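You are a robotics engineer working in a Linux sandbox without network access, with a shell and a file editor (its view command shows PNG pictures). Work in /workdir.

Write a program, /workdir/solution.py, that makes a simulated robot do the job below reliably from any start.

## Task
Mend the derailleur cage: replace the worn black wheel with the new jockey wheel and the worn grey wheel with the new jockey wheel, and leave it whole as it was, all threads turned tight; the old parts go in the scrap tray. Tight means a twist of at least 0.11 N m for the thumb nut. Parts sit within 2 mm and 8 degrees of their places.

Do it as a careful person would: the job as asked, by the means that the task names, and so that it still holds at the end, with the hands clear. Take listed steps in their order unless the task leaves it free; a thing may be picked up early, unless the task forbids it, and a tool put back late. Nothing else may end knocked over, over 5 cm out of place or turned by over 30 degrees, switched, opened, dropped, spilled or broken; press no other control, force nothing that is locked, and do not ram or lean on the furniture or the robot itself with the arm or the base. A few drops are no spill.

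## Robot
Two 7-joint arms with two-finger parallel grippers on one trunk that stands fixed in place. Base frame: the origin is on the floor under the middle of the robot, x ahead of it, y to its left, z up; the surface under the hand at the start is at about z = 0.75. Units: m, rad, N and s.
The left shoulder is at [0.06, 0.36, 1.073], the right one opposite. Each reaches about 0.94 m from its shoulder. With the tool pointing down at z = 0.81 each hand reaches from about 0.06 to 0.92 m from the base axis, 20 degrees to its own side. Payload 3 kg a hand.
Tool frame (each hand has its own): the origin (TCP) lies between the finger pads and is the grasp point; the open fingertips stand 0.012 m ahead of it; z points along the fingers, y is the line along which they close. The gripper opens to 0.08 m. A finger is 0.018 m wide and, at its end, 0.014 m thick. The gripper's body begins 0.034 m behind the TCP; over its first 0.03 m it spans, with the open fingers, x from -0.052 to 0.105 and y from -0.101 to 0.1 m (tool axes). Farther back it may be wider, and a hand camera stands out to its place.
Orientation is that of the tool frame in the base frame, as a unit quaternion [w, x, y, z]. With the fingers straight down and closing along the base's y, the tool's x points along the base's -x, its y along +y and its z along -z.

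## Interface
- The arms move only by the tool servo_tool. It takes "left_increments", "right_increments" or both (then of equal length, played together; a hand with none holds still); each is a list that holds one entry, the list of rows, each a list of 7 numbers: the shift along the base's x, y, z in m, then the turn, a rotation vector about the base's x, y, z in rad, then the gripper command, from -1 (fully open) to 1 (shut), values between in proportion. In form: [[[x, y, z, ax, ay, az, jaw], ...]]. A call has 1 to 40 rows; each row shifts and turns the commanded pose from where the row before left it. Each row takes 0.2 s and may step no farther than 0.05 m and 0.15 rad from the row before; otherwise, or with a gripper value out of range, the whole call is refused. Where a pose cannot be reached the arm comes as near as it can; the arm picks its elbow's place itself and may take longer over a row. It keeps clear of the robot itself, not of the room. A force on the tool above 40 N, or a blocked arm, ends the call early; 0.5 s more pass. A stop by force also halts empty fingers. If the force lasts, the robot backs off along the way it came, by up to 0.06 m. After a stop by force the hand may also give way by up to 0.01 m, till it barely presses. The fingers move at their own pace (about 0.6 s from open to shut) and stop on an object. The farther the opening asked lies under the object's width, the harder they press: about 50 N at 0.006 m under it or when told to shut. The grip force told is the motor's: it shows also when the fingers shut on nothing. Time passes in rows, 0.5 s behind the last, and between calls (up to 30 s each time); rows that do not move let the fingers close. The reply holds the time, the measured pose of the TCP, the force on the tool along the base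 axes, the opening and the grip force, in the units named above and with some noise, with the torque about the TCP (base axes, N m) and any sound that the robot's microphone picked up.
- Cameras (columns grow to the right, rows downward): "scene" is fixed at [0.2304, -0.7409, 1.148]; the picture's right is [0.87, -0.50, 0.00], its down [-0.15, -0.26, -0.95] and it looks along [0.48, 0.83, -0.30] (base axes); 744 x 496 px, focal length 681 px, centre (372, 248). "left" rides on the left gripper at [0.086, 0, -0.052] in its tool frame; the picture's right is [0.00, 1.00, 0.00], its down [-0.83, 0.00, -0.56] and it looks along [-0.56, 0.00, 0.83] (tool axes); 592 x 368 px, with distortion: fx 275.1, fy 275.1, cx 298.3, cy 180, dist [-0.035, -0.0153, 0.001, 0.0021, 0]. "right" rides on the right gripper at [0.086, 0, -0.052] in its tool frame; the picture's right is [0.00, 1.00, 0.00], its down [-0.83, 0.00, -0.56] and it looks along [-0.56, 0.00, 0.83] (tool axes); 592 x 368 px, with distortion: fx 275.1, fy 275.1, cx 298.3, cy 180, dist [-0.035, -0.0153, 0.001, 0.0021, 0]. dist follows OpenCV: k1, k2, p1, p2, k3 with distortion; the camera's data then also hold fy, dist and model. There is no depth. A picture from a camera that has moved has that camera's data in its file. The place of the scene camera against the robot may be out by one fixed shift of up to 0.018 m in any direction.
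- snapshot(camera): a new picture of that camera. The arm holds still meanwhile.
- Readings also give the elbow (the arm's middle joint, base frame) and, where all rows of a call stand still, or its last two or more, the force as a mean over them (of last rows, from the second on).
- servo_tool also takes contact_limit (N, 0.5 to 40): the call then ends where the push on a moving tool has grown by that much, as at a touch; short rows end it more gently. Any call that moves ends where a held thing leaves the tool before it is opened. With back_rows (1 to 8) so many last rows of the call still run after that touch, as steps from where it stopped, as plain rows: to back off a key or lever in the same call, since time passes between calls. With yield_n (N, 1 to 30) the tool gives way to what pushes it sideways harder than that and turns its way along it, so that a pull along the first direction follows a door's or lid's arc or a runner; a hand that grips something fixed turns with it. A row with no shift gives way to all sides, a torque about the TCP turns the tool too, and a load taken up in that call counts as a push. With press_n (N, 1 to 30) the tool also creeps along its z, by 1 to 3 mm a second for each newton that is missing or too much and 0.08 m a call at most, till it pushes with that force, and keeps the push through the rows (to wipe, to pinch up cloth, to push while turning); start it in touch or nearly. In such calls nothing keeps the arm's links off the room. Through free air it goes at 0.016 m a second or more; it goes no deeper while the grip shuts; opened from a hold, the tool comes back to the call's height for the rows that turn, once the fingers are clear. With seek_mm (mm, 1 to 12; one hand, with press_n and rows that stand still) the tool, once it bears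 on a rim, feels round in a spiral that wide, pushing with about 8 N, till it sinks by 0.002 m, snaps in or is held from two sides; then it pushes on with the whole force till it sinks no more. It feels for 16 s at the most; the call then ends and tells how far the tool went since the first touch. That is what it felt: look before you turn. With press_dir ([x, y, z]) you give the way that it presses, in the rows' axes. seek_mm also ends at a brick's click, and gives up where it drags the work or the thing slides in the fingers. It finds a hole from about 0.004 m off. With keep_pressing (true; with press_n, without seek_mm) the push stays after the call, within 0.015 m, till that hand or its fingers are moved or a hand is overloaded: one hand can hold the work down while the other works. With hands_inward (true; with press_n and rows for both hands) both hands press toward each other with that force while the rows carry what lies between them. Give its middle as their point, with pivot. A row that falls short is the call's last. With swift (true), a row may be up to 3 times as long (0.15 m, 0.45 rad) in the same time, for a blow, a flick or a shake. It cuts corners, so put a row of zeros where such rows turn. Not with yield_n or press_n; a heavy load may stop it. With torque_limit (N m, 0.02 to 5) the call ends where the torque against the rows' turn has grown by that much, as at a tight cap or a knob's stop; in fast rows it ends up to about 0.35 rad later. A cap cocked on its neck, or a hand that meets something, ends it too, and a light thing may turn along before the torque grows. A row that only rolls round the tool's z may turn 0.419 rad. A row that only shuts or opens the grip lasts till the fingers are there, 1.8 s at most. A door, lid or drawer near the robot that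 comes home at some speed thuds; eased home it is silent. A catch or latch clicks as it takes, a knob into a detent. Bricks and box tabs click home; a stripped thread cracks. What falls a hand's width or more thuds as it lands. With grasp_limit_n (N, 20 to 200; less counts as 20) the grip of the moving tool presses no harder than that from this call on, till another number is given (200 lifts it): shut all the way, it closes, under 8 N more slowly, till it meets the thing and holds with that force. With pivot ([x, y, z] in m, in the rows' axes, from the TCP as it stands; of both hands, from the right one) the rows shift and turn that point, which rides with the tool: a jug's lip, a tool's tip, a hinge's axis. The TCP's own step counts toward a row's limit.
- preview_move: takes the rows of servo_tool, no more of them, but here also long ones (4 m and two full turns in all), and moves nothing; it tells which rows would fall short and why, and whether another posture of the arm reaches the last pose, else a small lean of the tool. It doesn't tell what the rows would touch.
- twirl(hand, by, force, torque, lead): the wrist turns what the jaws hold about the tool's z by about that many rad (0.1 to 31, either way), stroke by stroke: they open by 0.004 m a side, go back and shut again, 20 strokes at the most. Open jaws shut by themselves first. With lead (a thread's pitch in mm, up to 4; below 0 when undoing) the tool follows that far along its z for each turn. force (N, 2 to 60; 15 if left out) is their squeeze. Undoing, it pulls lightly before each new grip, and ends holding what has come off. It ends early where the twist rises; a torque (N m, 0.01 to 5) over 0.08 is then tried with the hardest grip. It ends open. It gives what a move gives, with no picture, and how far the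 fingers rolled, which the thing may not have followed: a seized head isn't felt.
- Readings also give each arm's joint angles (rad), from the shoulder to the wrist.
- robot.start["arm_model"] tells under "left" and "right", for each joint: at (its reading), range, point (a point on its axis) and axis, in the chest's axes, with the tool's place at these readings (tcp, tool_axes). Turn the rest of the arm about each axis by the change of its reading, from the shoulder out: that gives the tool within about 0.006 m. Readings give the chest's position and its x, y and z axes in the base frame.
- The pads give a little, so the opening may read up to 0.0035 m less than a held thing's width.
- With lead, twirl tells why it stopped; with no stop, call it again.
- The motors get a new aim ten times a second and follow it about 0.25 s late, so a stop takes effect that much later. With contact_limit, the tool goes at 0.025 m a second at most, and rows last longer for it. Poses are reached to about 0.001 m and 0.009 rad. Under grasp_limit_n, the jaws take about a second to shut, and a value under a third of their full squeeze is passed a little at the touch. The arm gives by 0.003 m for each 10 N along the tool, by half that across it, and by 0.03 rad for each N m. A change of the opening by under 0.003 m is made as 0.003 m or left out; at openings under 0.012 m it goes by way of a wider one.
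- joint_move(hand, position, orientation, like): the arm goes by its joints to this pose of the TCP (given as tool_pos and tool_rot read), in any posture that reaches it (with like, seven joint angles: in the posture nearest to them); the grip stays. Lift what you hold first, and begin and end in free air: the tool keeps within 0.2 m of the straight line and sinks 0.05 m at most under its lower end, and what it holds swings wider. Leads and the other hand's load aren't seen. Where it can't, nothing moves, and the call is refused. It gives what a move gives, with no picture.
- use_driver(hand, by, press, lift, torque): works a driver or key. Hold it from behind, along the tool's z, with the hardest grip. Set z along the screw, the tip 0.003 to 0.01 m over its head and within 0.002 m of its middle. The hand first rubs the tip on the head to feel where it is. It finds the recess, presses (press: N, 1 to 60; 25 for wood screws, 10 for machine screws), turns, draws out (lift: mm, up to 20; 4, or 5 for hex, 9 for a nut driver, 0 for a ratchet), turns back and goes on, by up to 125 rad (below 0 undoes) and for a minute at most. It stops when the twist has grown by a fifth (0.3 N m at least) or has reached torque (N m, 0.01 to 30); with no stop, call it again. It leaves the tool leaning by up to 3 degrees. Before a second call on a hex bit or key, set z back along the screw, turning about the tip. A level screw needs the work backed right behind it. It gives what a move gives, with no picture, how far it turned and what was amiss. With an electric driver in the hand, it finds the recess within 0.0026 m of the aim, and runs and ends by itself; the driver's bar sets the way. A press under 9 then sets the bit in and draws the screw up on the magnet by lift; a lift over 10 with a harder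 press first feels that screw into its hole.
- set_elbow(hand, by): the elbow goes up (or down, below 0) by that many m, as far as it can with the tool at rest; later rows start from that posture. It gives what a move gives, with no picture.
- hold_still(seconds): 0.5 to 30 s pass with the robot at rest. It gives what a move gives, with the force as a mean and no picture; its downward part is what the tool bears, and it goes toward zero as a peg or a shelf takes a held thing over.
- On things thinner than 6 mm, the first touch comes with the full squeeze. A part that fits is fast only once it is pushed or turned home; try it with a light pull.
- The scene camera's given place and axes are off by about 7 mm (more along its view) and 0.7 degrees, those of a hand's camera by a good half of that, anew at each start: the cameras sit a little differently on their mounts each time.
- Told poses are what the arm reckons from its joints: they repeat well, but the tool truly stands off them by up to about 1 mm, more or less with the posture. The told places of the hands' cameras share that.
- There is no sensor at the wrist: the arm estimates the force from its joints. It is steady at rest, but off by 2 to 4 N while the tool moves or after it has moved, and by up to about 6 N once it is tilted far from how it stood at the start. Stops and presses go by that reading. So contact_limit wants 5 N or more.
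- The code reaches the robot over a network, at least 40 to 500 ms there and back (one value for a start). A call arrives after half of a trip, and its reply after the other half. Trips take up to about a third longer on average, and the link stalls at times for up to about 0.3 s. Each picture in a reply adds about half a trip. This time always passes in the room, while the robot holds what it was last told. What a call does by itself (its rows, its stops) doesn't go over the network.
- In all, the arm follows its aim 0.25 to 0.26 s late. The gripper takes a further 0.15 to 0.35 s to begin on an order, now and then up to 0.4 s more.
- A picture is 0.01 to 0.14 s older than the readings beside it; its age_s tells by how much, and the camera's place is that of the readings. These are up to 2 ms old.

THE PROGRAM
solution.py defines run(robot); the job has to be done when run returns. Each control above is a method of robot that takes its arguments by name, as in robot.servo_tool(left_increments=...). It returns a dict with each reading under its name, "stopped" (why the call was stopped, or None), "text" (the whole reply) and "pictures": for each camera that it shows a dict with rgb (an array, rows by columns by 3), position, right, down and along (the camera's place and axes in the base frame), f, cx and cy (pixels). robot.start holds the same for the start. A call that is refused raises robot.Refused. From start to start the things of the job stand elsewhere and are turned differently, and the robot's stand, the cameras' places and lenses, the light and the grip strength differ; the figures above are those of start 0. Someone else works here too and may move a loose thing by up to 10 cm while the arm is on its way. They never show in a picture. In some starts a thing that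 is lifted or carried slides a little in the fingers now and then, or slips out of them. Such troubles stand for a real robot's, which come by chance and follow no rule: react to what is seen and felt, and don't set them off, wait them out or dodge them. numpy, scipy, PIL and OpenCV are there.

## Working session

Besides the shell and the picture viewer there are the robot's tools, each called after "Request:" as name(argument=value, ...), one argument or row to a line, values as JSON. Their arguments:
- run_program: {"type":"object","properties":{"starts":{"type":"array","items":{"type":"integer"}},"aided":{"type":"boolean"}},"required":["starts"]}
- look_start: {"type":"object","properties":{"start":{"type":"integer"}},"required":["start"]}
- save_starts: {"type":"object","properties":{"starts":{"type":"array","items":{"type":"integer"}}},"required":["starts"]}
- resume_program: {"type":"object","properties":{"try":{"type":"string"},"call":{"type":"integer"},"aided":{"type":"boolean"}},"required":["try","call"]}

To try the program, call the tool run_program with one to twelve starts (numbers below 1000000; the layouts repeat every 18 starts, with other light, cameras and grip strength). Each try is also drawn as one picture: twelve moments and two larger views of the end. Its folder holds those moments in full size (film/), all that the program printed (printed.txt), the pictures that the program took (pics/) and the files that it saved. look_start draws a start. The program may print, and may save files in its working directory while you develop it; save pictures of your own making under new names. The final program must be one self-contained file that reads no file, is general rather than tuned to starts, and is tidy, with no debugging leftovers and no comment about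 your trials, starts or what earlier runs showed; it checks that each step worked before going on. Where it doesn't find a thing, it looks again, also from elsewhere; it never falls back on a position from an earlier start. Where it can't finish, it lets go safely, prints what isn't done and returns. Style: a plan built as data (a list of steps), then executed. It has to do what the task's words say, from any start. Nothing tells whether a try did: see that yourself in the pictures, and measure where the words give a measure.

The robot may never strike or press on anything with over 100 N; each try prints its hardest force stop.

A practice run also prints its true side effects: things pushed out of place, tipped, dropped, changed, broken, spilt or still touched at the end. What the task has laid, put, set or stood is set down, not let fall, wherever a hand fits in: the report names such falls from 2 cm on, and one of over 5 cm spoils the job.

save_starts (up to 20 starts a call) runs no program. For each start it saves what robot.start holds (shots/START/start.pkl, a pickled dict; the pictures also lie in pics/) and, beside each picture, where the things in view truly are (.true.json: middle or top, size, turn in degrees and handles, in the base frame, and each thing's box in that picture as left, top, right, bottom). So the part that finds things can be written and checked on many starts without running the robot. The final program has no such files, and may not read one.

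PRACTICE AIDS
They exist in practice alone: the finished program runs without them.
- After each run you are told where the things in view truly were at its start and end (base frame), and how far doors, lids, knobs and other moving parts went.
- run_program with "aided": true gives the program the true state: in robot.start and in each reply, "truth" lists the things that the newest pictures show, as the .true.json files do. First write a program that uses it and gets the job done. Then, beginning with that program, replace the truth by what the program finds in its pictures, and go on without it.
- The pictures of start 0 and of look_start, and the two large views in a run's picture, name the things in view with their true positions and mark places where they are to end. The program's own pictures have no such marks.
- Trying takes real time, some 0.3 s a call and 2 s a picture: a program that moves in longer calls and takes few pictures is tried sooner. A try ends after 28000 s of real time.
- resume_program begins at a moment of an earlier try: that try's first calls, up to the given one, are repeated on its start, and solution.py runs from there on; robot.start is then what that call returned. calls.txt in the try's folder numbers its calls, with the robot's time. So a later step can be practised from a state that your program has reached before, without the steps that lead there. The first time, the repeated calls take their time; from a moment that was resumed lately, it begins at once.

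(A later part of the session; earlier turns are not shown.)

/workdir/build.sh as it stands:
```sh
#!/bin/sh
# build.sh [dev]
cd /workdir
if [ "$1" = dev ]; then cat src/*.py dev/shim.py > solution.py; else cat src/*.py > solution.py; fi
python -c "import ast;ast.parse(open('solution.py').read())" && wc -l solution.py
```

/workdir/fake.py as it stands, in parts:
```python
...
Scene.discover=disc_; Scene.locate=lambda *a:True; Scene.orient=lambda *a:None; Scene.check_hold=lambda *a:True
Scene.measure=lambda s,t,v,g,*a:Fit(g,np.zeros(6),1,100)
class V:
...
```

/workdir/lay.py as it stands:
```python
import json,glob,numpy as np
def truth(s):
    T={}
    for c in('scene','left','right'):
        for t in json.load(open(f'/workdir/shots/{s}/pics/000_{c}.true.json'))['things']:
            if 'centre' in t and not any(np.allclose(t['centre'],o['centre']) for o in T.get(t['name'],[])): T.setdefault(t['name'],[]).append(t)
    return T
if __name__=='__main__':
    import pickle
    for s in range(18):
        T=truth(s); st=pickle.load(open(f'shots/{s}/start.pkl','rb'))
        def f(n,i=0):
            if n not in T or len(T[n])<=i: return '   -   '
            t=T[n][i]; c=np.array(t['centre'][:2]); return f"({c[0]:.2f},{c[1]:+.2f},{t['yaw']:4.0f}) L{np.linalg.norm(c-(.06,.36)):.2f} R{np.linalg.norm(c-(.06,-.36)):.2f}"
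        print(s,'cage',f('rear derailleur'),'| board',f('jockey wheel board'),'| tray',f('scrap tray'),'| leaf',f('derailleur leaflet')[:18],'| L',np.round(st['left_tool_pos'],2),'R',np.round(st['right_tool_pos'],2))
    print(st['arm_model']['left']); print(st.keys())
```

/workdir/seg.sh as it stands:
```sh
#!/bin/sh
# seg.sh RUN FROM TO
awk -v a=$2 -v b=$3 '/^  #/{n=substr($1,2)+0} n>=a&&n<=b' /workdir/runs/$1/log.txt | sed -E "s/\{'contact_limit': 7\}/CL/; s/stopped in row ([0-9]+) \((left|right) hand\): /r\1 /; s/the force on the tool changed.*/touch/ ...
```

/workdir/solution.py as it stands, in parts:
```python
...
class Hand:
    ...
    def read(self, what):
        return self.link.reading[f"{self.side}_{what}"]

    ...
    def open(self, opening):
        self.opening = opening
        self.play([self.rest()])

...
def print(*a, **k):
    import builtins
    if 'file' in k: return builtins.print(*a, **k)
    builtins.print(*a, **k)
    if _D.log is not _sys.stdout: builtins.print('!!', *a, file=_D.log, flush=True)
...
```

Request:
run_program(
  starts=[55,58,61,63,65,70],
  aided=true,
)

```text
start 55: the program ran to its end; ended at 896 s after 441 calls; force stops 0; side effects: none; picture: runs/013_start55/film.png
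truly, at the start (base frame, m): rear derailleur middle [0.748, 0.1, 0.789], turned -76.0 degrees; new jockey wheel middle [0.753, 0.389, 0.771], turned -92.0 degrees; new jockey wheel middle [0.75, 0.297, 0.771], turned -92.0 degrees; cage plate middle [0.748, 0.1, 0.817], turned -76.0 degrees; thumb nut middle [0.739, 0.136, 0.823], turned -76.0 degrees; thumb nut middle [0.757, 0.064, 0.823], turned -76.0 degrees; worn black wheel middle [0.739, 0.135, 0.81], turned -76.0 degrees; worn grey wheel middle [0.757, 0.063, 0.81], turned -76.0 degrees; scrap tray top [0.649, -0.089, 0.754], turned -87.0 degrees; scrap tray middle [0.649, -0.089, 0.764], turned -87.0 degrees; jockey wheel board middle [0.667, 0.347, 0.76], turned -92.0 degrees; derailleur leaflet middle [0.857, -0.311, 0.883], turned -87.0 degrees
truly, at the end (base frame, m): rear derailleur middle [0.747, 0.099, 0.789], turned -76.0 degrees; new jockey wheel middle [0.756, 0.063, 0.81], turned -174.0 degrees; new jockey wheel middle [0.738, 0.135, 0.81], turned -142.0 degrees; cage plate middle [0.748, 0.099, 0.817], turned -76.0 degrees; thumb nut middle [0.738, 0.135, 0.823], turned 137.0 degrees; thumb nut middle [0.756, 0.063, 0.823], turned 123.0 degrees; worn black wheel middle [0.63, -0.075, 0.758], turned -22.0 degrees; worn grey wheel middle [0.671, -0.105, 0.758], turned -5.0 degrees; scrap tray top [0.649, -0.09, 0.754], turned -87.0 degrees
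truly, parts that move: pliers handle turns from -6 (shut) to 32 (open) degrees: -0 at the start, -0 to -0 on the way, -0 at the end; eighth length of chain turns from -100 (shut) to 100 (open) degrees: 0 at the start, 0 to 0 on the way, 0 at the end; fourth length of chain turns from -100 (shut) to 100 (open) degrees: 0 at the start, 0 to 0 on the way, 0 at the end; third length of chain turns from -100 (shut) to 100 (open) degrees: -0 at the start, -0 to -0 on the way, -0 at the end; second length of chain turns from -100 (shut) to 100 (open) degrees: -0 at the start, -0 to -0 on the way, -0 at the end; fifth length of chain turns from -100 (shut) to 100 (open) degrees: -0 at the start, -0 to -0 on the way, -0 at the end; sixth length of chain turns from -100 (shut) to 100 (open) degrees: -0 at the start, -0 to -0 on the way, -0 at the end; seventh length of chain turns from -100 (shut) to 100 (open) degrees: 0 at the start, 0 to 0 on the way, 0 at the end
Trying to scrap the worn black wheel: the worn black wheel has left the fingers.
Trying to fit a new wheel in its place: the first new wheel has left the fingers.
Trying to set the second nut on its stud: the second nut has left the fingers.
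The cage is mended and the worn wheels are in the scrap tray.

start 58: the program ran to its end; ended at 930 s after 436 calls; force stops 0; side effects: none; picture: runs/013_start58/film.png
truly, at the start (base frame, m): rear derailleur middle [0.572, 0.203, 0.789], turned -113.0 degrees; new jockey wheel middle [0.616, 0.495, 0.771], turned -78.0 degrees; new jockey wheel middle [0.634, 0.404, 0.771], turned -78.0 degrees; cage plate middle [0.572, 0.203, 0.817], turned -113.0 degrees; thumb nut middle [0.586, 0.237, 0.823], turned -113.0 degrees; thumb nut middle [0.557, 0.169, 0.823], turned -113.0 degrees; worn black wheel middle [0.586, 0.237, 0.81], turned -113.0 degrees; worn grey wheel middle [0.557, 0.168, 0.81], turned -113.0 degrees; scrap tray top [0.541, -0.036, 0.754], turned -82.0 degrees; scrap tray middle [0.541, -0.036, 0.764], turned -82.0 degrees; jockey wheel board middle [0.542, 0.433, 0.76], turned -78.0 degrees; derailleur leaflet middle [0.752, -0.199, 0.883], turned -83.0 degrees; box spanner middle [0.826, 0.156, 0.767], turned -64.0 degrees; pliers handle middle [0.834, 0.064, 0.755], turned to -0.0 degrees (shut -6.0, open 32.0); pliers middle [0.827, 0.059, 0.755], turned -82.0 degrees
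truly, at the end (base frame, m): rear derailleur middle [0.571, 0.203, 0.789], turned -113.0 degrees; new jockey wheel middle [0.556, 0.168, 0.81], turned -81.0 degrees; new jockey wheel middle [0.586, 0.236, 0.81], turned -64.0 degrees; cage plate middle [0.571, 0.203, 0.817], turned -113.0 degrees; thumb nut middle [0.585, 0.237, 0.823], turned 72.0 degrees; thumb nut middle [0.556, 0.169, 0.823], turned 123.0 degrees; worn black wheel middle [0.52, -0.022, 0.758], turned -148.0 degrees; worn grey wheel middle [0.564, -0.052, 0.758], turned -147.0 degrees; scrap tray top [0.542, -0.037, 0.754], turned -82.0 degrees; jockey wheel board middle [0.542, 0.433, 0.76], turned -79.0 degrees; spare pedal middle [0.569, -0.542, 0.761], turned 4.0 degrees; spare pedal platform middle [0.573, -0.598, 0.761], turned to 0.0 degrees (shut 0.0, open 360.0)
truly, parts that move: pliers handle turns from -6 (shut) to 32 (open) degrees: -0 at the start, -0 to -0 on the way, -0 at the end; spare pedal platform turns from 0 (shut) to 360 (open) degrees: 0 at the start, 0 to 0 on the way, 0 at the end; ninth length of chain turns from -100 (shut) to 100 (open) degrees: -0 at the start, -0 to -0 on the way, -0 at the end; second length of chain turns from -100 (shut) to 100 (open) degrees: -0 at the start, -0 to -0 on the way, -0 at the end; derailleur cage turns from 0 (shut) to 70 (open) degrees: -0 at the start, -0 to -0 on the way, -0 at the end; third length of chain turns from -100 (shut) to 100 (open) degrees: -0 at the start, -0 to -0 on the way, -0 at the end; fourth length of chain turns from -100 (shut) to 100 (open) degrees: 0 at the start, 0 to 0 on the way, 0 at the end; fifth length of chain turns from -100 (shut) to 100 (open) degrees: -0 at the start, -0 to -0 on the way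, -0 at the end
Trying to lay the second nut aside: the second nut has left the fingers.
Trying to fit a new wheel in its place: the first new wheel has left the fingers.
Trying to put the plate back: the plate has left the fingers.
The cage is mended and the worn wheels are in the scrap tray.

start 61: the program ran to its end; ended at 1123 s after 493 calls; force stops 0; side effects: none; picture: runs/013_start61/film.png
truly, at the start (base frame, m): rear derailleur middle [0.547, -0.112, 0.789], turned -85.0 degrees; new jockey wheel middle [0.744, 0.2, 0.771], turned -99.0 degrees; new jockey wheel middle [0.73, 0.109, 0.771], turned -99.0 degrees; cage plate middle [0.547, -0.112, 0.817], turned -85.0 degrees; thumb nut middle [0.544, -0.075, 0.823], turned -85.0 degrees; thumb nut middle [0.551, -0.149, 0.823], turned -85.0 degrees; worn black wheel middle [0.544, -0.076, 0.81], turned -85.0 degrees; worn grey wheel middle [0.551, -0.149, 0.81], turned -85.0 degrees; scrap tray top [0.703, -0.141, 0.754], turned 79.0 degrees; derailleur leaflet middle [0.649, -0.562, 0.883], turned -95.0 degrees; jockey wheel board middle [0.653, 0.168, 0.76], turned -99.0 degrees; pliers handle middle [0.81, -0.308, 0.755], turned to -0.0 degrees (shut -6.0, open 32.0); pliers middle [0.801, -0.31, 0.755], turned -102.0 degrees; scrap tray middle [0.703, -0.141, 0.764], turned 79.0 degrees; box spanner middle [0.833, -0.218, 0.767], turned -84.0 degrees
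truly, at the end (base frame, m): rear derailleur middle [0.547, -0.112, 0.789], turned -85.0 degrees; new jockey wheel middle [0.55, -0.149, 0.81], turned 177.0 degrees; new jockey wheel middle [0.543, -0.076, 0.81], turned -143.0 degrees; cage plate middle [0.547, -0.113, 0.817], turned -85.0 degrees; thumb nut middle [0.544, -0.075, 0.823], turned 134.0 degrees; thumb nut middle [0.551, -0.149, 0.823], turned 142.0 degrees; worn black wheel middle [0.719, -0.163, 0.758], turned -167.0 degrees; worn grey wheel middle [0.687, -0.122, 0.758], turned -166.0 degrees; scrap tray top [0.703, -0.141, 0.754], turned 79.0 degrees; derailleur leaflet middle [0.649, -0.562, 0.883], turned -95.0 degrees
truly, parts that move: pliers handle turns from -6 (shut) to 32 (open) degrees: -0 at the start, -0 to -0 on the way, -0 at the end; third length of chain turns from -100 (shut) to 100 (open) degrees: -0 at the start, -0 to -0 on the way, -0 at the end; second length of chain turns from -100 (shut) to 100 (open) degrees: -0 at the start, -0 to -0 on the way, -0 at the end; fourth length of chain turns from -100 (shut) to 100 (open) degrees: 0 at the start, 0 to 0 on the way, 0 at the end; eighteenth length of chain turns from -100 (shut) to 100 (open) degrees: 0 at the start, 0 to 0 on the way, 0 at the end; fifth length of chain turns from -100 (shut) to 100 (open) degrees: -0 at the start, -0 to -0 on the way, -0 at the end; sixth length of chain turns from -100 (shut) to 100 (open) degrees: -0 at the start, -0 to -0 on the way, -0 at the end; ninth length of chain turns from -100 (shut) to 100 (open) degrees: -0 at the start, -0 to -0 on the way, -0 at the end
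Trying to scrap the worn black wheel: the worn black wheel has left the fingers.
Trying to fit a new wheel in its place: the second new wheel has left the fingers.
Trying to fit a new wheel in its place: the fingers do not get down to the second new wheel.
Trying to set the second nut on its stud: the second nut has slid in the fingers.
The cage is mended and the worn wheels are in the scrap tray.

start 63: the program ran to its end; ended at 1214 s after 505 calls; force stops 0; side effects: none; picture: runs/013_start63/film.png
truly, at the start (base frame, m): rear derailleur middle [0.659, -0.179, 0.789], turned -133.0 degrees; new jockey wheel middle [0.808, 0.129, 0.771], turned -102.0 degrees; new jockey wheel middle [0.788, 0.038, 0.771], turned -102.0 degrees; cage plate middle [0.659, -0.179, 0.817], turned -133.0 degrees; thumb nut middle [0.684, -0.152, 0.823], turned -133.0 degrees; thumb nut middle [0.634, -0.206, 0.823], turned -133.0 degrees; worn black wheel middle [0.684, -0.152, 0.81], turned -133.0 degrees; worn grey wheel middle [0.633, -0.206, 0.81], turned -133.0 degrees; scrap tray top [0.519, -0.355, 0.754], turned -105.0 degrees; scrap tray middle [0.519, -0.355, 0.764], turned -105.0 degrees; derailleur leaflet middle [0.653, -0.597, 0.883], turned -100.0 degrees; pliers handle middle [0.828, -0.373, 0.755], turned to -0.0 degrees (shut -6.0, open 32.0); pliers middle [0.819, -0.375, 0.755], turned -105.0 degrees; jockey wheel board middle [0.715, 0.102, 0.76], turned -102.0 degrees; box spanner middle [0.856, -0.285, 0.767], turned -87.0 degrees
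truly, at the end (base frame, m): rear derailleur middle [0.659, -0.179, 0.789], turned -133.0 degrees; new jockey wheel middle [0.633, -0.206, 0.81], turned 179.0 degrees; new jockey wheel middle [0.684, -0.153, 0.81], turned -116.0 degrees; cage plate middle [0.659, -0.179, 0.817], turned -133.0 degrees; thumb nut middle [0.684, -0.152, 0.823], turned 0.0 degrees; thumb nut middle [0.634, -0.206, 0.823], turned -110.0 degrees; worn black wheel middle [0.536, -0.378, 0.758], turned -170.0 degrees; worn grey wheel middle [0.505, -0.334, 0.758], turned -170.0 degrees; scrap tray top [0.519, -0.355, 0.754], turned -105.0 degrees; scrap tray middle [0.519, -0.355, 0.764], turned -105.0 degrees; derailleur leaflet middle [0.653, -0.597, 0.883], turned -100.0 degrees
truly, parts that move: pliers handle turns from -6 (shut) to 32 (open) degrees: -0 at the start, -0 to -0 on the way, -0 at the end; ninth length of chain turns from -100 (shut) to 100 (open) degrees: -0 at the start, -0 to -0 on the way, -0 at the end; eighth length of chain turns from -100 (shut) to 100 (open) degrees: 0 at the start, 0 to 0 on the way, 0 at the end; second length of chain turns from -100 (shut) to 100 (open) degrees: -0 at the start, -0 to -0 on the way, -0 at the end; third length of chain turns from -100 (shut) to 100 (open) degrees: -0 at the start, -0 to -0 on the way, -0 at the end; fourth length of chain turns from -100 (shut) to 100 (open) degrees: 0 at the start, 0 to 0 on the way, 0 at the end; derailleur cage turns from 0 (shut) to 70 (open) degrees: -0 at the start, -0 to -0 on the way, -0 at the end; fifth length of chain turns from -100 (shut) to 100 (open) degrees: -0 at the start, -0 to -0 on the way, -0 at the end
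Trying to put the plate back: the plate has left the fingers.
Trying to set the second nut on its stud: the second nut has left the fingers.
Trying to set the second nut on its stud: the fingers did not close on the second nut.
Trying to set the second nut on its stud: the second nut lay askew and needs a fresh grip.
The cage is mended and the worn wheels are in the scrap tray.

start 65: the program ran to its end; ended at 1007 s after 453 calls; force stops 0; side effects: dr worn was dropped, not set down; picture: runs/013_start65/film.png
truly, at the start (base frame, m): rear derailleur middle [0.632, 0.016, 0.789], turned -22.0 degrees; new jockey wheel middle [0.727, 0.289, 0.771], turned -83.0 degrees; new jockey wheel middle [0.737, 0.197, 0.771], turned -83.0 degrees; cage plate middle [0.632, 0.016, 0.817], turned -22.0 degrees; thumb nut middle [0.598, 0.03, 0.823], turned -22.0 degrees; thumb nut middle [0.666, 0.002, 0.823], turned -22.0 degrees; worn black wheel middle [0.598, 0.03, 0.81], turned -22.0 degrees; worn grey wheel middle [0.667, 0.002, 0.81], turned -22.0 degrees; scrap tray top [0.55, -0.238, 0.754], turned -92.0 degrees; scrap tray middle [0.55, -0.238, 0.764], turned -92.0 degrees; derailleur leaflet middle [0.762, -0.447, 0.883], turned -85.0 degrees; pliers handle middle [0.855, -0.188, 0.755], turned to -0.0 degrees (shut -6.0, open 32.0); pliers middle [0.847, -0.192, 0.755], turned -92.0 degrees; jockey wheel board middle [0.648, 0.234, 0.76], turned -83.0 degrees; box spanner middle [0.863, -0.096, 0.767], turned -74.0 degrees; broken spoke middle [0.986, -0.202, 0.751], turned -92.0 degrees
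truly, at the end (base frame, m): rear derailleur middle [0.631, 0.017, 0.789], turned -23.0 degrees; new jockey wheel middle [0.665, 0.002, 0.81], turned -104.0 degrees; new jockey wheel middle [0.597, 0.031, 0.81], turned -104.0 degrees; cage plate middle [0.631, 0.017, 0.817], turned -23.0 degrees; thumb nut middle [0.597, 0.031, 0.823], turned -120.0 degrees; thumb nut middle [0.665, 0.002, 0.823], turned -143.0 degrees; worn black wheel middle [0.526, -0.221, 0.758], turned 18.0 degrees; worn grey wheel middle [0.569, -0.252, 0.758], turned -77.0 degrees; scrap tray top [0.551, -0.238, 0.754], turned -92.0 degrees; scrap tray middle [0.551, -0.238, 0.764], turned -92.0 degrees
truly, parts that move: pliers handle turns from -6 (shut) to 32 (open) degrees: -0 at the start, -0 to -0 on the way, -0 at the end; eighth length of chain turns from -100 (shut) to 100 (open) degrees: 0 at the start, 0 to 0 on the way, 0 at the end; ninth length of chain turns from -100 (shut) to 100 (open) degrees: -0 at the start, -0 to -0 on the way, -0 at the end; second length of chain turns from -100 (shut) to 100 (open) degrees: -0 at the start, -0 to -0 on the way, -0 at the end; derailleur cage turns from 0 (shut) to 70 (open) degrees: -0 at the start, -0 to -0 on the way, -0 at the end; third length of chain turns from -100 (shut) to 100 (open) degrees: -0 at the start, -0 to -0 on the way, -0 at the end; fourth length of chain turns from -100 (shut) to 100 (open) degrees: 0 at the start, 0 to 0 on the way, 0 at the end; nineteenth length of chain turns from -100 (shut) to 100 (open) degrees: 0 at the start, 0 to 0 on the way, 0 at the end
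Trying to lay the first nut aside: the first nut has left the fingers.
Trying to scrap the worn grey wheel: the worn grey wheel has left the fingers.
Trying to fit a new wheel in its place: the second new wheel has left the fingers.
Trying to put the plate back: the plate has left the fingers.
The cage is mended and the worn wheels are in the scrap tray.

start 70: the program ran to its end; ended at 892 s after 412 calls; force stops 0; side effects: none; picture: runs/013_start70/film.png
truly, at the start (base frame, m): rear derailleur middle [0.651, -0.008, 0.789], turned -113.0 degrees; new jockey wheel middle [0.784, 0.315, 0.771], turned -83.0 degrees; new jockey wheel middle [0.794, 0.223, 0.771], turned -83.0 degrees; cage plate middle [0.651, -0.008, 0.817], turned -113.0 degrees; thumb nut middle [0.666, 0.025, 0.823], turned -113.0 degrees; thumb nut middle [0.636, -0.042, 0.823], turned -113.0 degrees; worn black wheel middle [0.665, 0.025, 0.81], turned -113.0 degrees; worn grey wheel middle [0.636, -0.043, 0.81], turned -113.0 degrees; scrap tray top [0.638, -0.224, 0.754], turned -90.0 degrees; scrap tray middle [0.638, -0.224, 0.764], turned -90.0 degrees; jockey wheel board middle [0.705, 0.259, 0.76], turned -83.0 degrees; derailleur leaflet middle [0.861, -0.422, 0.883], turned -92.0 degrees
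truly, at the end (base frame, m): rear derailleur middle [0.651, -0.008, 0.789], turned -114.0 degrees; new jockey wheel middle [0.636, -0.042, 0.81], turned -147.0 degrees; new jockey wheel middle [0.665, 0.025, 0.81], turned -163.0 degrees; cage plate middle [0.651, -0.009, 0.817], turned -114.0 degrees; thumb nut middle [0.665, 0.026, 0.823], turned 69.0 degrees; thumb nut middle [0.636, -0.042, 0.823], turned 111.0 degrees; worn black wheel middle [0.659, -0.24, 0.758], turned 155.0 degrees; worn grey wheel middle [0.619, -0.206, 0.758], turned -156.0 degrees; scrap tray top [0.638, -0.224, 0.754], turned -90.0 degrees
truly, parts that move: pliers handle turns from -6 (shut) to 32 (open) degrees: -0 at the start, -0 to -0 on the way, -0 at the end; second length of chain turns from -100 (shut) to 100 (open) degrees: -0 at the start, -0 to -0 on the way, -0 at the end; third length of chain turns from -100 (shut) to 100 (open) degrees: -0 at the start, -0 to -0 on the way, -0 at the end; fourth length of chain turns from -100 (shut) to 100 (open) degrees: 0 at the start, 0 to 0 on the way, 0 at the end; fifth length of chain turns from -100 (shut) to 100 (open) degrees: -0 at the start, -0 to -0 on the way, -0 at the end; eighteenth length of chain turns from -100 (shut) to 100 (open) degrees: 0 at the start, 0 to 0 on the way, 0 at the end; nineteenth length of chain turns from -100 (shut) to 100 (open) degrees: 0 at the start, 0 to 0 on the way, 0 at the end; seventeenth length of chain turns from -100 (shut) to 100 (open) degrees: 0 at the start, 0 to 0 on the way, 0 at the end
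The cage is mended and the worn wheels are in the scrap tray.
```

```bash
cd /workdir && sed -i 's/Fit(g,np.zeros(6),1,100)/Fit(g,np.zeros(6),1,100,1)/' fake.py; sh summ.sh 013 | grep -v "FAILED\|set_elbow\|joint_move" | cut -c1-130; n=$(sh summ.sh 013_start65 | grep "drops worn grey" | sed -E 's/ *#([0-9]+).*/\1/'); sh seg.sh 013_start65 $n $((n+32)) 170 | grep -v snap
```

```text
--- runs/013_start55 == end (t896)
   #7 !! TEST moved cage by 0.040
   #92 !! TEST moved board by 0.054
   #144 !! TEST drops worn black wheel
   #145 !! Trying to scrap the worn black wheel: the worn black wheel has left the fingers.
   #183 !! TEST drops first new wheel
   #184 !! Trying to fit a new wheel in its place: the first new wheel has left the fingers.
   #210 seek [0.7386 0.1377 0.8191]it sank and bears again, or is held from
   #310 seek [0.7386 0.1353 0.8365]it sank and bears again, or is held from
   #318 !! TEST moved cage by 0.059
   nip 10 deg
   #370 !! TEST drops second nut
   #371 !! Trying to set the second nut on its stud: the second nut has left the fingers.
   nip 13 deg
--- runs/013_start58 == end (t930)
   #64 !! TEST moved cage by 0.070
   #94 !! TEST drops second nut
   #95 !! Trying to lay the second nut aside: the second nut has left the fingers.
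   #183 !! TEST drops first new wheel
   #184 !! Trying to fit a new wheel in its place: the first new wheel has left the fingers.
   #217 !! TEST moved cage by 0.072
   #282 !! TEST drops plate
   #283 !! Trying to put the plate back: the plate has left the fingers.
   nip 1 deg
   nip 12 deg
--- runs/013_start61 == end (t1123)
   #47 !! TEST moved board by 0.081
   #155 !! TEST drops worn black wheel
   #156 !! Trying to scrap the worn black wheel: the worn black wheel has left the fingers.
   #220 !! TEST moved cage by 0.088
   #252  find worn grey wheel: OK [ 0.6855 -0.1224  0.7575] yaw-165.9 tilt0.0 ERR[-1.5 -0.4  4.2] dyaw0.1  [*0.84/0.84/171 *0.84/0
   #261 !! TEST drops second new wheel
   #262 !! Trying to fit a new wheel in its place: the second new wheel has left the fingers.
   #275 !! Trying to fit a new wheel in its place: the fingers do not get down to the second new wheel.
   #299 seek [ 0.5523 -0.149   0.8191]it sank and bears again, or is held from
   #307 !! TEST moved board by 0.033
   #356 seek [ 0.5444 -0.0752  0.8371]it sank and bears again, or is held from
   nip 0 deg
   #400 !! TEST moved board by 0.093
   #421  hold second nut: SLID off[-0.4  0.1 16.4] [ 0.5513 -0.1499  0.8786] yaw-133.6 tilt0.3 ERR[ 0.3 -0.9 -0.4] dyaw109.5  0.4s
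   #421 !! Trying to set the second nut on its stud: the second nut has slid in the fingers.
   nip 14 deg
--- runs/013_start63 == end (t1214)
   #7 !! TEST moved cage by 0.085
   #28  find cage: OK [ 0.6564 -0.1782  0.75  ] yaw-133.2 tilt0.0 ERR[-2.6  0.8] dyaw-0.2  [*0.92/0.92/247 *0.93/0.93/246 *0.93/0.
   #124 !! TEST moved cage by 0.082
   #153 !! TEST moved cage by 0.082
   #273 !! TEST drops plate
   #274 !! Trying to put the plate back: the plate has left the fingers.
   nip 9 deg
   #382 !! TEST drops second nut
   #383 !! Trying to set the second nut on its stud: the second nut has left the fingers.
   #389  find second nut: OK [ 0.6051 -0.1403  0.7557] yaw155.0 tilt85.7 ERR[ 0.6 -1.2 -2.6] dyaw-135.1  [0.00/0.00/0 0.00/0.00/0 
   #395  find second nut: OK [ 0.6002 -0.1434  0.7624] yaw69.3 tilt84.3 ERR[ 2.  -1.8  4.9] dyaw180.3  [0.38/0.37/25 0.38/0.37/25 
   #400 !! Trying to set the second nut on its stud: the fingers did not close on the second nut.
   #406  find second nut: OK [ 0.5967 -0.1416  0.7723] yaw77.0 tilt89.0 ERR[-2.2  1.3 14.4] dyaw184.0  [0.68/0.67/45 0.68/0.67/45 
   #411  find second nut: OK [ 0.6038 -0.1404  0.7601] yaw163.2 tilt87.1 ERR[-1.  -1.   2.3] dyaw-130.9  [0.00/0.00/0 0.00/0.00/0 
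   #417  find second nut: OK [ 0.6042 -0.1377  0.7611] yaw161.0 tilt77.9 ERR[-0.4  1.9  4.2] dyaw-133.0  [*0.78/0.71/49 *0.78/0.71
   #422 !! Trying to set the second nut on its stud: the second nut lay askew and needs a fresh grip.
   #428  hold second nut: SLID off[ 7.4  1.4 13.8] [0.6207 0.1279 0.8299] yaw-75.0 tilt49.2 ERR[-0.6  8.2  2.2] dyaw-29.0  0.5s
   nip 17 deg
--- runs/013_start65 == end (t1007)
   #7 !! TEST moved cage by 0.094
   #49 !! TEST drops first nut
   #50 !! Trying to lay the first nut aside: the first nut has left the fingers.
   #106 !! TEST moved board by 0.059
   #111  hold second nut: SLID off[ 1.4  0.  15.6] [0.6115 0.2709 0.8297] yaw-33.0 tilt1.9 ERR[-1.4 -0.9  0.7] dyaw77.0  0.5s
   #201  find cage: OK [0.628 0.016 0.75 ] yaw-22.0 tilt0.0 ERR[-4. -1.] dyaw1.0  [*0.88/0.88/228 *0.88/0.88/230 *0.88/0.88/229 *0
   #221 !! TEST drops worn grey wheel
   #222 !! Trying to scrap the worn grey wheel: the worn grey wheel has left the fingers.
   #241  hold worn grey wheel: SLID off[-1.6 -0.2 13.5] [ 0.5715 -0.2564  0.8315] yaw-43.3 tilt4.8 ERR[ 1.7  0.3 -0.8] dyaw0.0  1.
   #261 !! TEST drops second new wheel
   #262 !! Trying to fit a new wheel in its place: the second new wheel has left the fingers.
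   #300 !! TEST drops plate
   #301 !! Trying to put the plate back: the plate has left the fingers.
   #332 !! TEST moved board by 0.052
   nip 0 deg
   nip 8 deg
--- runs/013_start70 == end (t891)
   #7 !! TEST moved cage by 0.047
   #106 !! TEST moved cage by 0.037
   #137  find cage: OK [ 0.6546 -0.0104  0.75  ] yaw-113.6 tilt0.0 ERR[ 3.6 -2.4] dyaw-0.6  [*0.89/0.89/231 *0.89/0.89/231 *0.89/0
   #173 !! TEST moved board by 0.089
   #199 seek [0.6669 0.0257 0.8147]it sank and bears again, or is held from
   #254 seek [ 0.6374 -0.042   0.8137]it sank and bears again, or is held from
   #262 !! TEST moved board by 0.071
   #309 seek [0.6658 0.0254 0.8366]it sank and bears again, or is held from
   nip 8 deg
   nip 14 deg
 #221 t450 r 7r d[ 0. 0. 25.] CL -> [0.6663 0.0022 0.8404] yaw2.32 tilt0.00 w0.0466 F[ 0.8 -0.5 0.9] j[ 0.2 0.5 -1.5]
!! TEST drops worn grey wheel
 #222 t457 r 31r d[ -98.6 -303.2 34.6] a-2.36 -> [ 0.5673 -0.3 0.8751] yaw-0.04 tilt0.00 w0.0000 F[0.6 0.6 2.8] j[0.1 0. 0.2]
!! Trying to scrap the worn grey wheel: the worn grey wheel has left the fingers.
 #223 t458 r 1r d[0. 0. 0.] -> [ 0.5673 -0.3001 0.8751] yaw-0.04 tilt0.00 w0.0121 F[0.6 0.5 2.8] j[0.1 0. 0.2]
 #224 t459 r 2r d[ 0. 0. 30.] -> [ 0.5673 -0.3003 0.9055] yaw-0.04 tilt0.00 w0.0121 F[0.8 0.3 0.1] j[0.1 0. 0.2]
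 #225 t462 r 11r d[ 10.5 114.1 104.5] a0.76 -> [ 0.5775 -0.1862 1.0097] yaw0.72 tilt0.00 w0.0121 F[ 0.4 -0.9 1.8] j[ 0.2 0.1 -0.4]
 #227 t465 r 9r d[-14.7 39.3 0.3] a-0.72 -> [ 0.5633 -0.1464 1.0095] yaw0.00 tilt0.00 w0.0121 F[0.9 1.1 1.8] j[0.3 0.1 0.4]
 find worn grey wheel: OK [ 0.5587 -0.2069 0.7546] yaw11.8 tilt0.0 ERR[-0.3 0.1 0.3] dyaw0.1 (-21.0 tilt175) [0.30/0.22/60 0.30/0.22/60 0.45/0.33/86 0.45/0.33/86 0.45/0.3
 grip worn grey wheel: cost 23.3 right twist-0.62 lean0.00 stretch0.445 at[ 0.5587 -0.2069 0.7665] 0.4s
 #229 t494 r 13r d[ -40.4 -33.2 -134.5] a0.92 -> [ 0.5229 -0.1795 0.8755] yaw0.92 tilt0.00 w0.0601 F[-0.3 -0.5 2.3] j[ 0.3 0.1 -0.5]
 #231 t496 r 5r d[ 35.8 -27.4 -30.5] -> [ 0.5584 -0.2068 0.8443] yaw0.92 tilt0.00 w0.0601 F[ 1.5 -0.6 2. ] j[ 0.2 0.1 -0.6]
 find worn grey wheel: OK [ 0.559 -0.2069 0.7546] yaw12.2 tilt0.0 ERR[0. 0.1 0.3] dyaw0.5 (-21.0 tilt175) [*0.88/0.88/144 *0.88/0.88/144 *0.88/0.88/144 *0.88/0.88/144] 0.
 grip worn grey wheel: cost 23.6 right twist-0.63 lean0.00 stretch0.445 at[ 0.559 -0.2069 0.7665] 0.4s
 #233 t498 r 2r d[ 0.6 -0.1 0.7] a0.01 -> [ 0.5591 -0.2072 0.8454] yaw0.93 tilt0.00 w0.0601 F[ 1.7 -0.1 1.2] j[ 0.2 0.1 -0.6]
 #234 t502 r 16r d[ 0. 0. -78.9] CL -> [ 0.5595 -0.2069 0.7677] yaw0.93 tilt0.00 w0.0601 F[-0.1 0.3 2.6] j[ 0.2 0.1 -0.6]
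 #235 t504 r 1r d[0. 0. 0.] G200 -> [ 0.5589 -0.2067 0.7674] yaw0.93 tilt0.01 w0.0464 F[-0.1 -0.6 2.2] j[ 0.2 0.1 -0.6]
 #236 t506 r 7r d[ 0. 0. 25.] CL -> [ 0.5589 -0.2073 0.7926] yaw0.93 tilt0.00 w0.0464 F[ 0.3 1.3 -0.4] j[ 0.2 0.1 -0.6]
 #237 t509 r 13r d[ 9. -93.7 82.5] a-0.97 -> [ 0.5677 -0.3004 0.8747] yaw-0.04 tilt0.00 w0.0464 F[0.8 0.6 2.9] j[ 0.2 -0.1 0.1]
 #239 t511 r 5r d[ 2. 44.3 -29.7] -> [ 0.5698 -0.256 0.845 ] yaw-0.04 tilt0.01 w0.0464 F[ 2.6 -0.2 2.3] j[ 0.2 -0. 0.2]
 find tray: OK [ 0.5517 -0.2383 0.75 ] yaw87.9 tilt0.0 ERR[ 0.7 -0.3] dyaw-0.1 (-92.0 tilt0) [*0.93/0.85/105 *0.93/0.84/105 0.24/0.17/22 *0.93/0.84/105] 0.1s
 hold worn grey wheel: SLID off[-1.6 -0.2 13.5] [ 0.5715 -0.2564 0.8315] yaw-43.3 tilt4.8 ERR[ 1.7 0.3 -0.8] dyaw0.0 (-76.0 tilt174) 1.0s
 #242 t514 r 2r d[-1. 1.2 0. ] -> [ 0.5689 -0.2542 0.8452] yaw-0.05 tilt0.09 w0.0464 F[ 2.5 -0.3 1.8] j[ 0.3 -0.1 0.4]
 #243 t517 r 14r d[ 0. 0. -66.4] CL -> [ 0.5689 -0.2549 0.7793] yaw-0.05 tilt0.08 w0.0464 F[2. 0.4 1.9] j[ 0.3 -0.1 0.4]
 #244 t520 r 8r d[ 0. 0. -15.5] CL -> [ 0.569 -0.2549 0.769 ] yaw-0.04 tilt0.08 w0.0464 F[ 2.6 -2.2 3.5] j[ 0.3 -0.1 0.4] STOP r8 touch
 #245 t521 r 3r d[ 0. 0. -5.2] CL -> [ 0.569 -0.2543 0.7692] yaw-0.04 tilt0.09 w0.0464 F[ 2.4 -2. 3.3] j[ 0.3 -0.1 0.4] STOP r3 touch
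 #246 t522 r 2r d[0. 0. 2.] -> [ 0.5684 -0.2548 0.7709] yaw-0.04 tilt0.09 w0.0464 F[1.4 0.5 0.5] j[ 0.3 -0.1 0.4]
 #247 t523 r 1r d[0. 0. 0.] -> [ 0.5685 -0.2548 0.771 ] yaw-0.04 tilt0.09 w0.0583 F[1.5 0.3 0.6] j[ 0.3 -0.1 0.4]
 #248 t524 r 2r d[ 0. 0. 30.] -> [ 0.5683 -0.255 0.8011] yaw-0.04 tilt0.09 w0.0583 F[ 1.4 -0.1 0.8] j[ 0.3 -0.1 0.4]
 #249 t525 r 3r d[ 2.8 -1. 43.9] -> [ 0.5715 -0.2562 0.8446] yaw-0.04 tilt0.09 w0.0583 F[ 0.9 -1. 0.6] j[ 0.3 -0.1 0.4]
 #251 t527 r 5r d[ -2.2 -44.7 33.5] -> [ 0.5694 -0.3008 0.878 ] yaw-0.04 tilt0.09 w0.0583 F[0.5 1.4 1.7] j[ 0.3 -0.1 0.3]
 find tray: OK [ 0.5516 -0.2384 0.75 ] yaw88.0 tilt0.0 ERR[ 0.6 -0.4] dyaw-0.0 (-92.0 tilt0) [*0.99/0.98/93 *1.00/1.00/86 0.20/0.18/9 0.49/0.48/34] 0.1s
 find worn grey wheel: OK [ 0.5692 -0.2518 0.754 ] yaw-43.9 tilt0.0 ERR[0.2 0.2 0.7] dyaw0.4 (-77.0 tilt180) [0.29/0.22/54 0.29/0.22/54 *0.88/0.87/175 *0.88/0.87/175 0.23
== fit a new wheel in its place (t527)
 grip second new wheel: cost 2.0 left twist-0.07 lean0.00 stretch0.588 at[0.7256 0.2892 0.7755] 0.2s
 #253 t532 r 18r d[-219.4 -149.2 222. ] a-0.26 -> [ 0.3499 -0.4499 1.1001] yaw-0.30 tilt0.00 w0.0583 F[0. 1.3 2.5] j[ 0. -0.3 0.2]
```

```bash
cd /workdir && rm -rf tmp/src_013 && cp -r src tmp/src_013 && ./build.sh && awk 'length>120{print FILENAME": "FNR": "length}' solution.py; python -m pyflakes solution.py 2>&1 | head; tail -5 solution.py | cat -A | cut -c1-100; python - <<'E'
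import ast,re
s=open('/workdir/solution.py').read()
t=ast.parse(s)
names={n.name for n in ast.walk(t) if isinstance(n,(ast.FunctionDef,ast.ClassDef))}|{x.id for n in t.body if isinstance(n,ast.Assign) for g in n.targets for x in ast.walk(g) if isinstance(x,ast.Name)}
print([n for n in names if len(re.findall(r'\b'+n+r'\b',s))<2])
E
python fake.py 0 7 2>&1 | tail -4; ./build.sh
```

```text
1244 solution.py
python3.13: No module named pyflakes
        if not execute(job, step):$
            job.give_up()$
            print("Not done: " + "; ".join(step.words for step in PLAN[number:]) + ".")$
            return$
    print("The cage is mended and the worn wheels are in the scrap tray.")$
['__getitem__']
The cage is mended and the worn wheels are in the scrap tray.
0 t 725 calls 358 leaflet 0.012 (67, 'left') hands 0.082
The cage is mended and the worn wheels are in the scrap tray.
7 t 778 calls 376 leaflet 0.045 (163, 'right') hands 0.082
1244 solution.py
```

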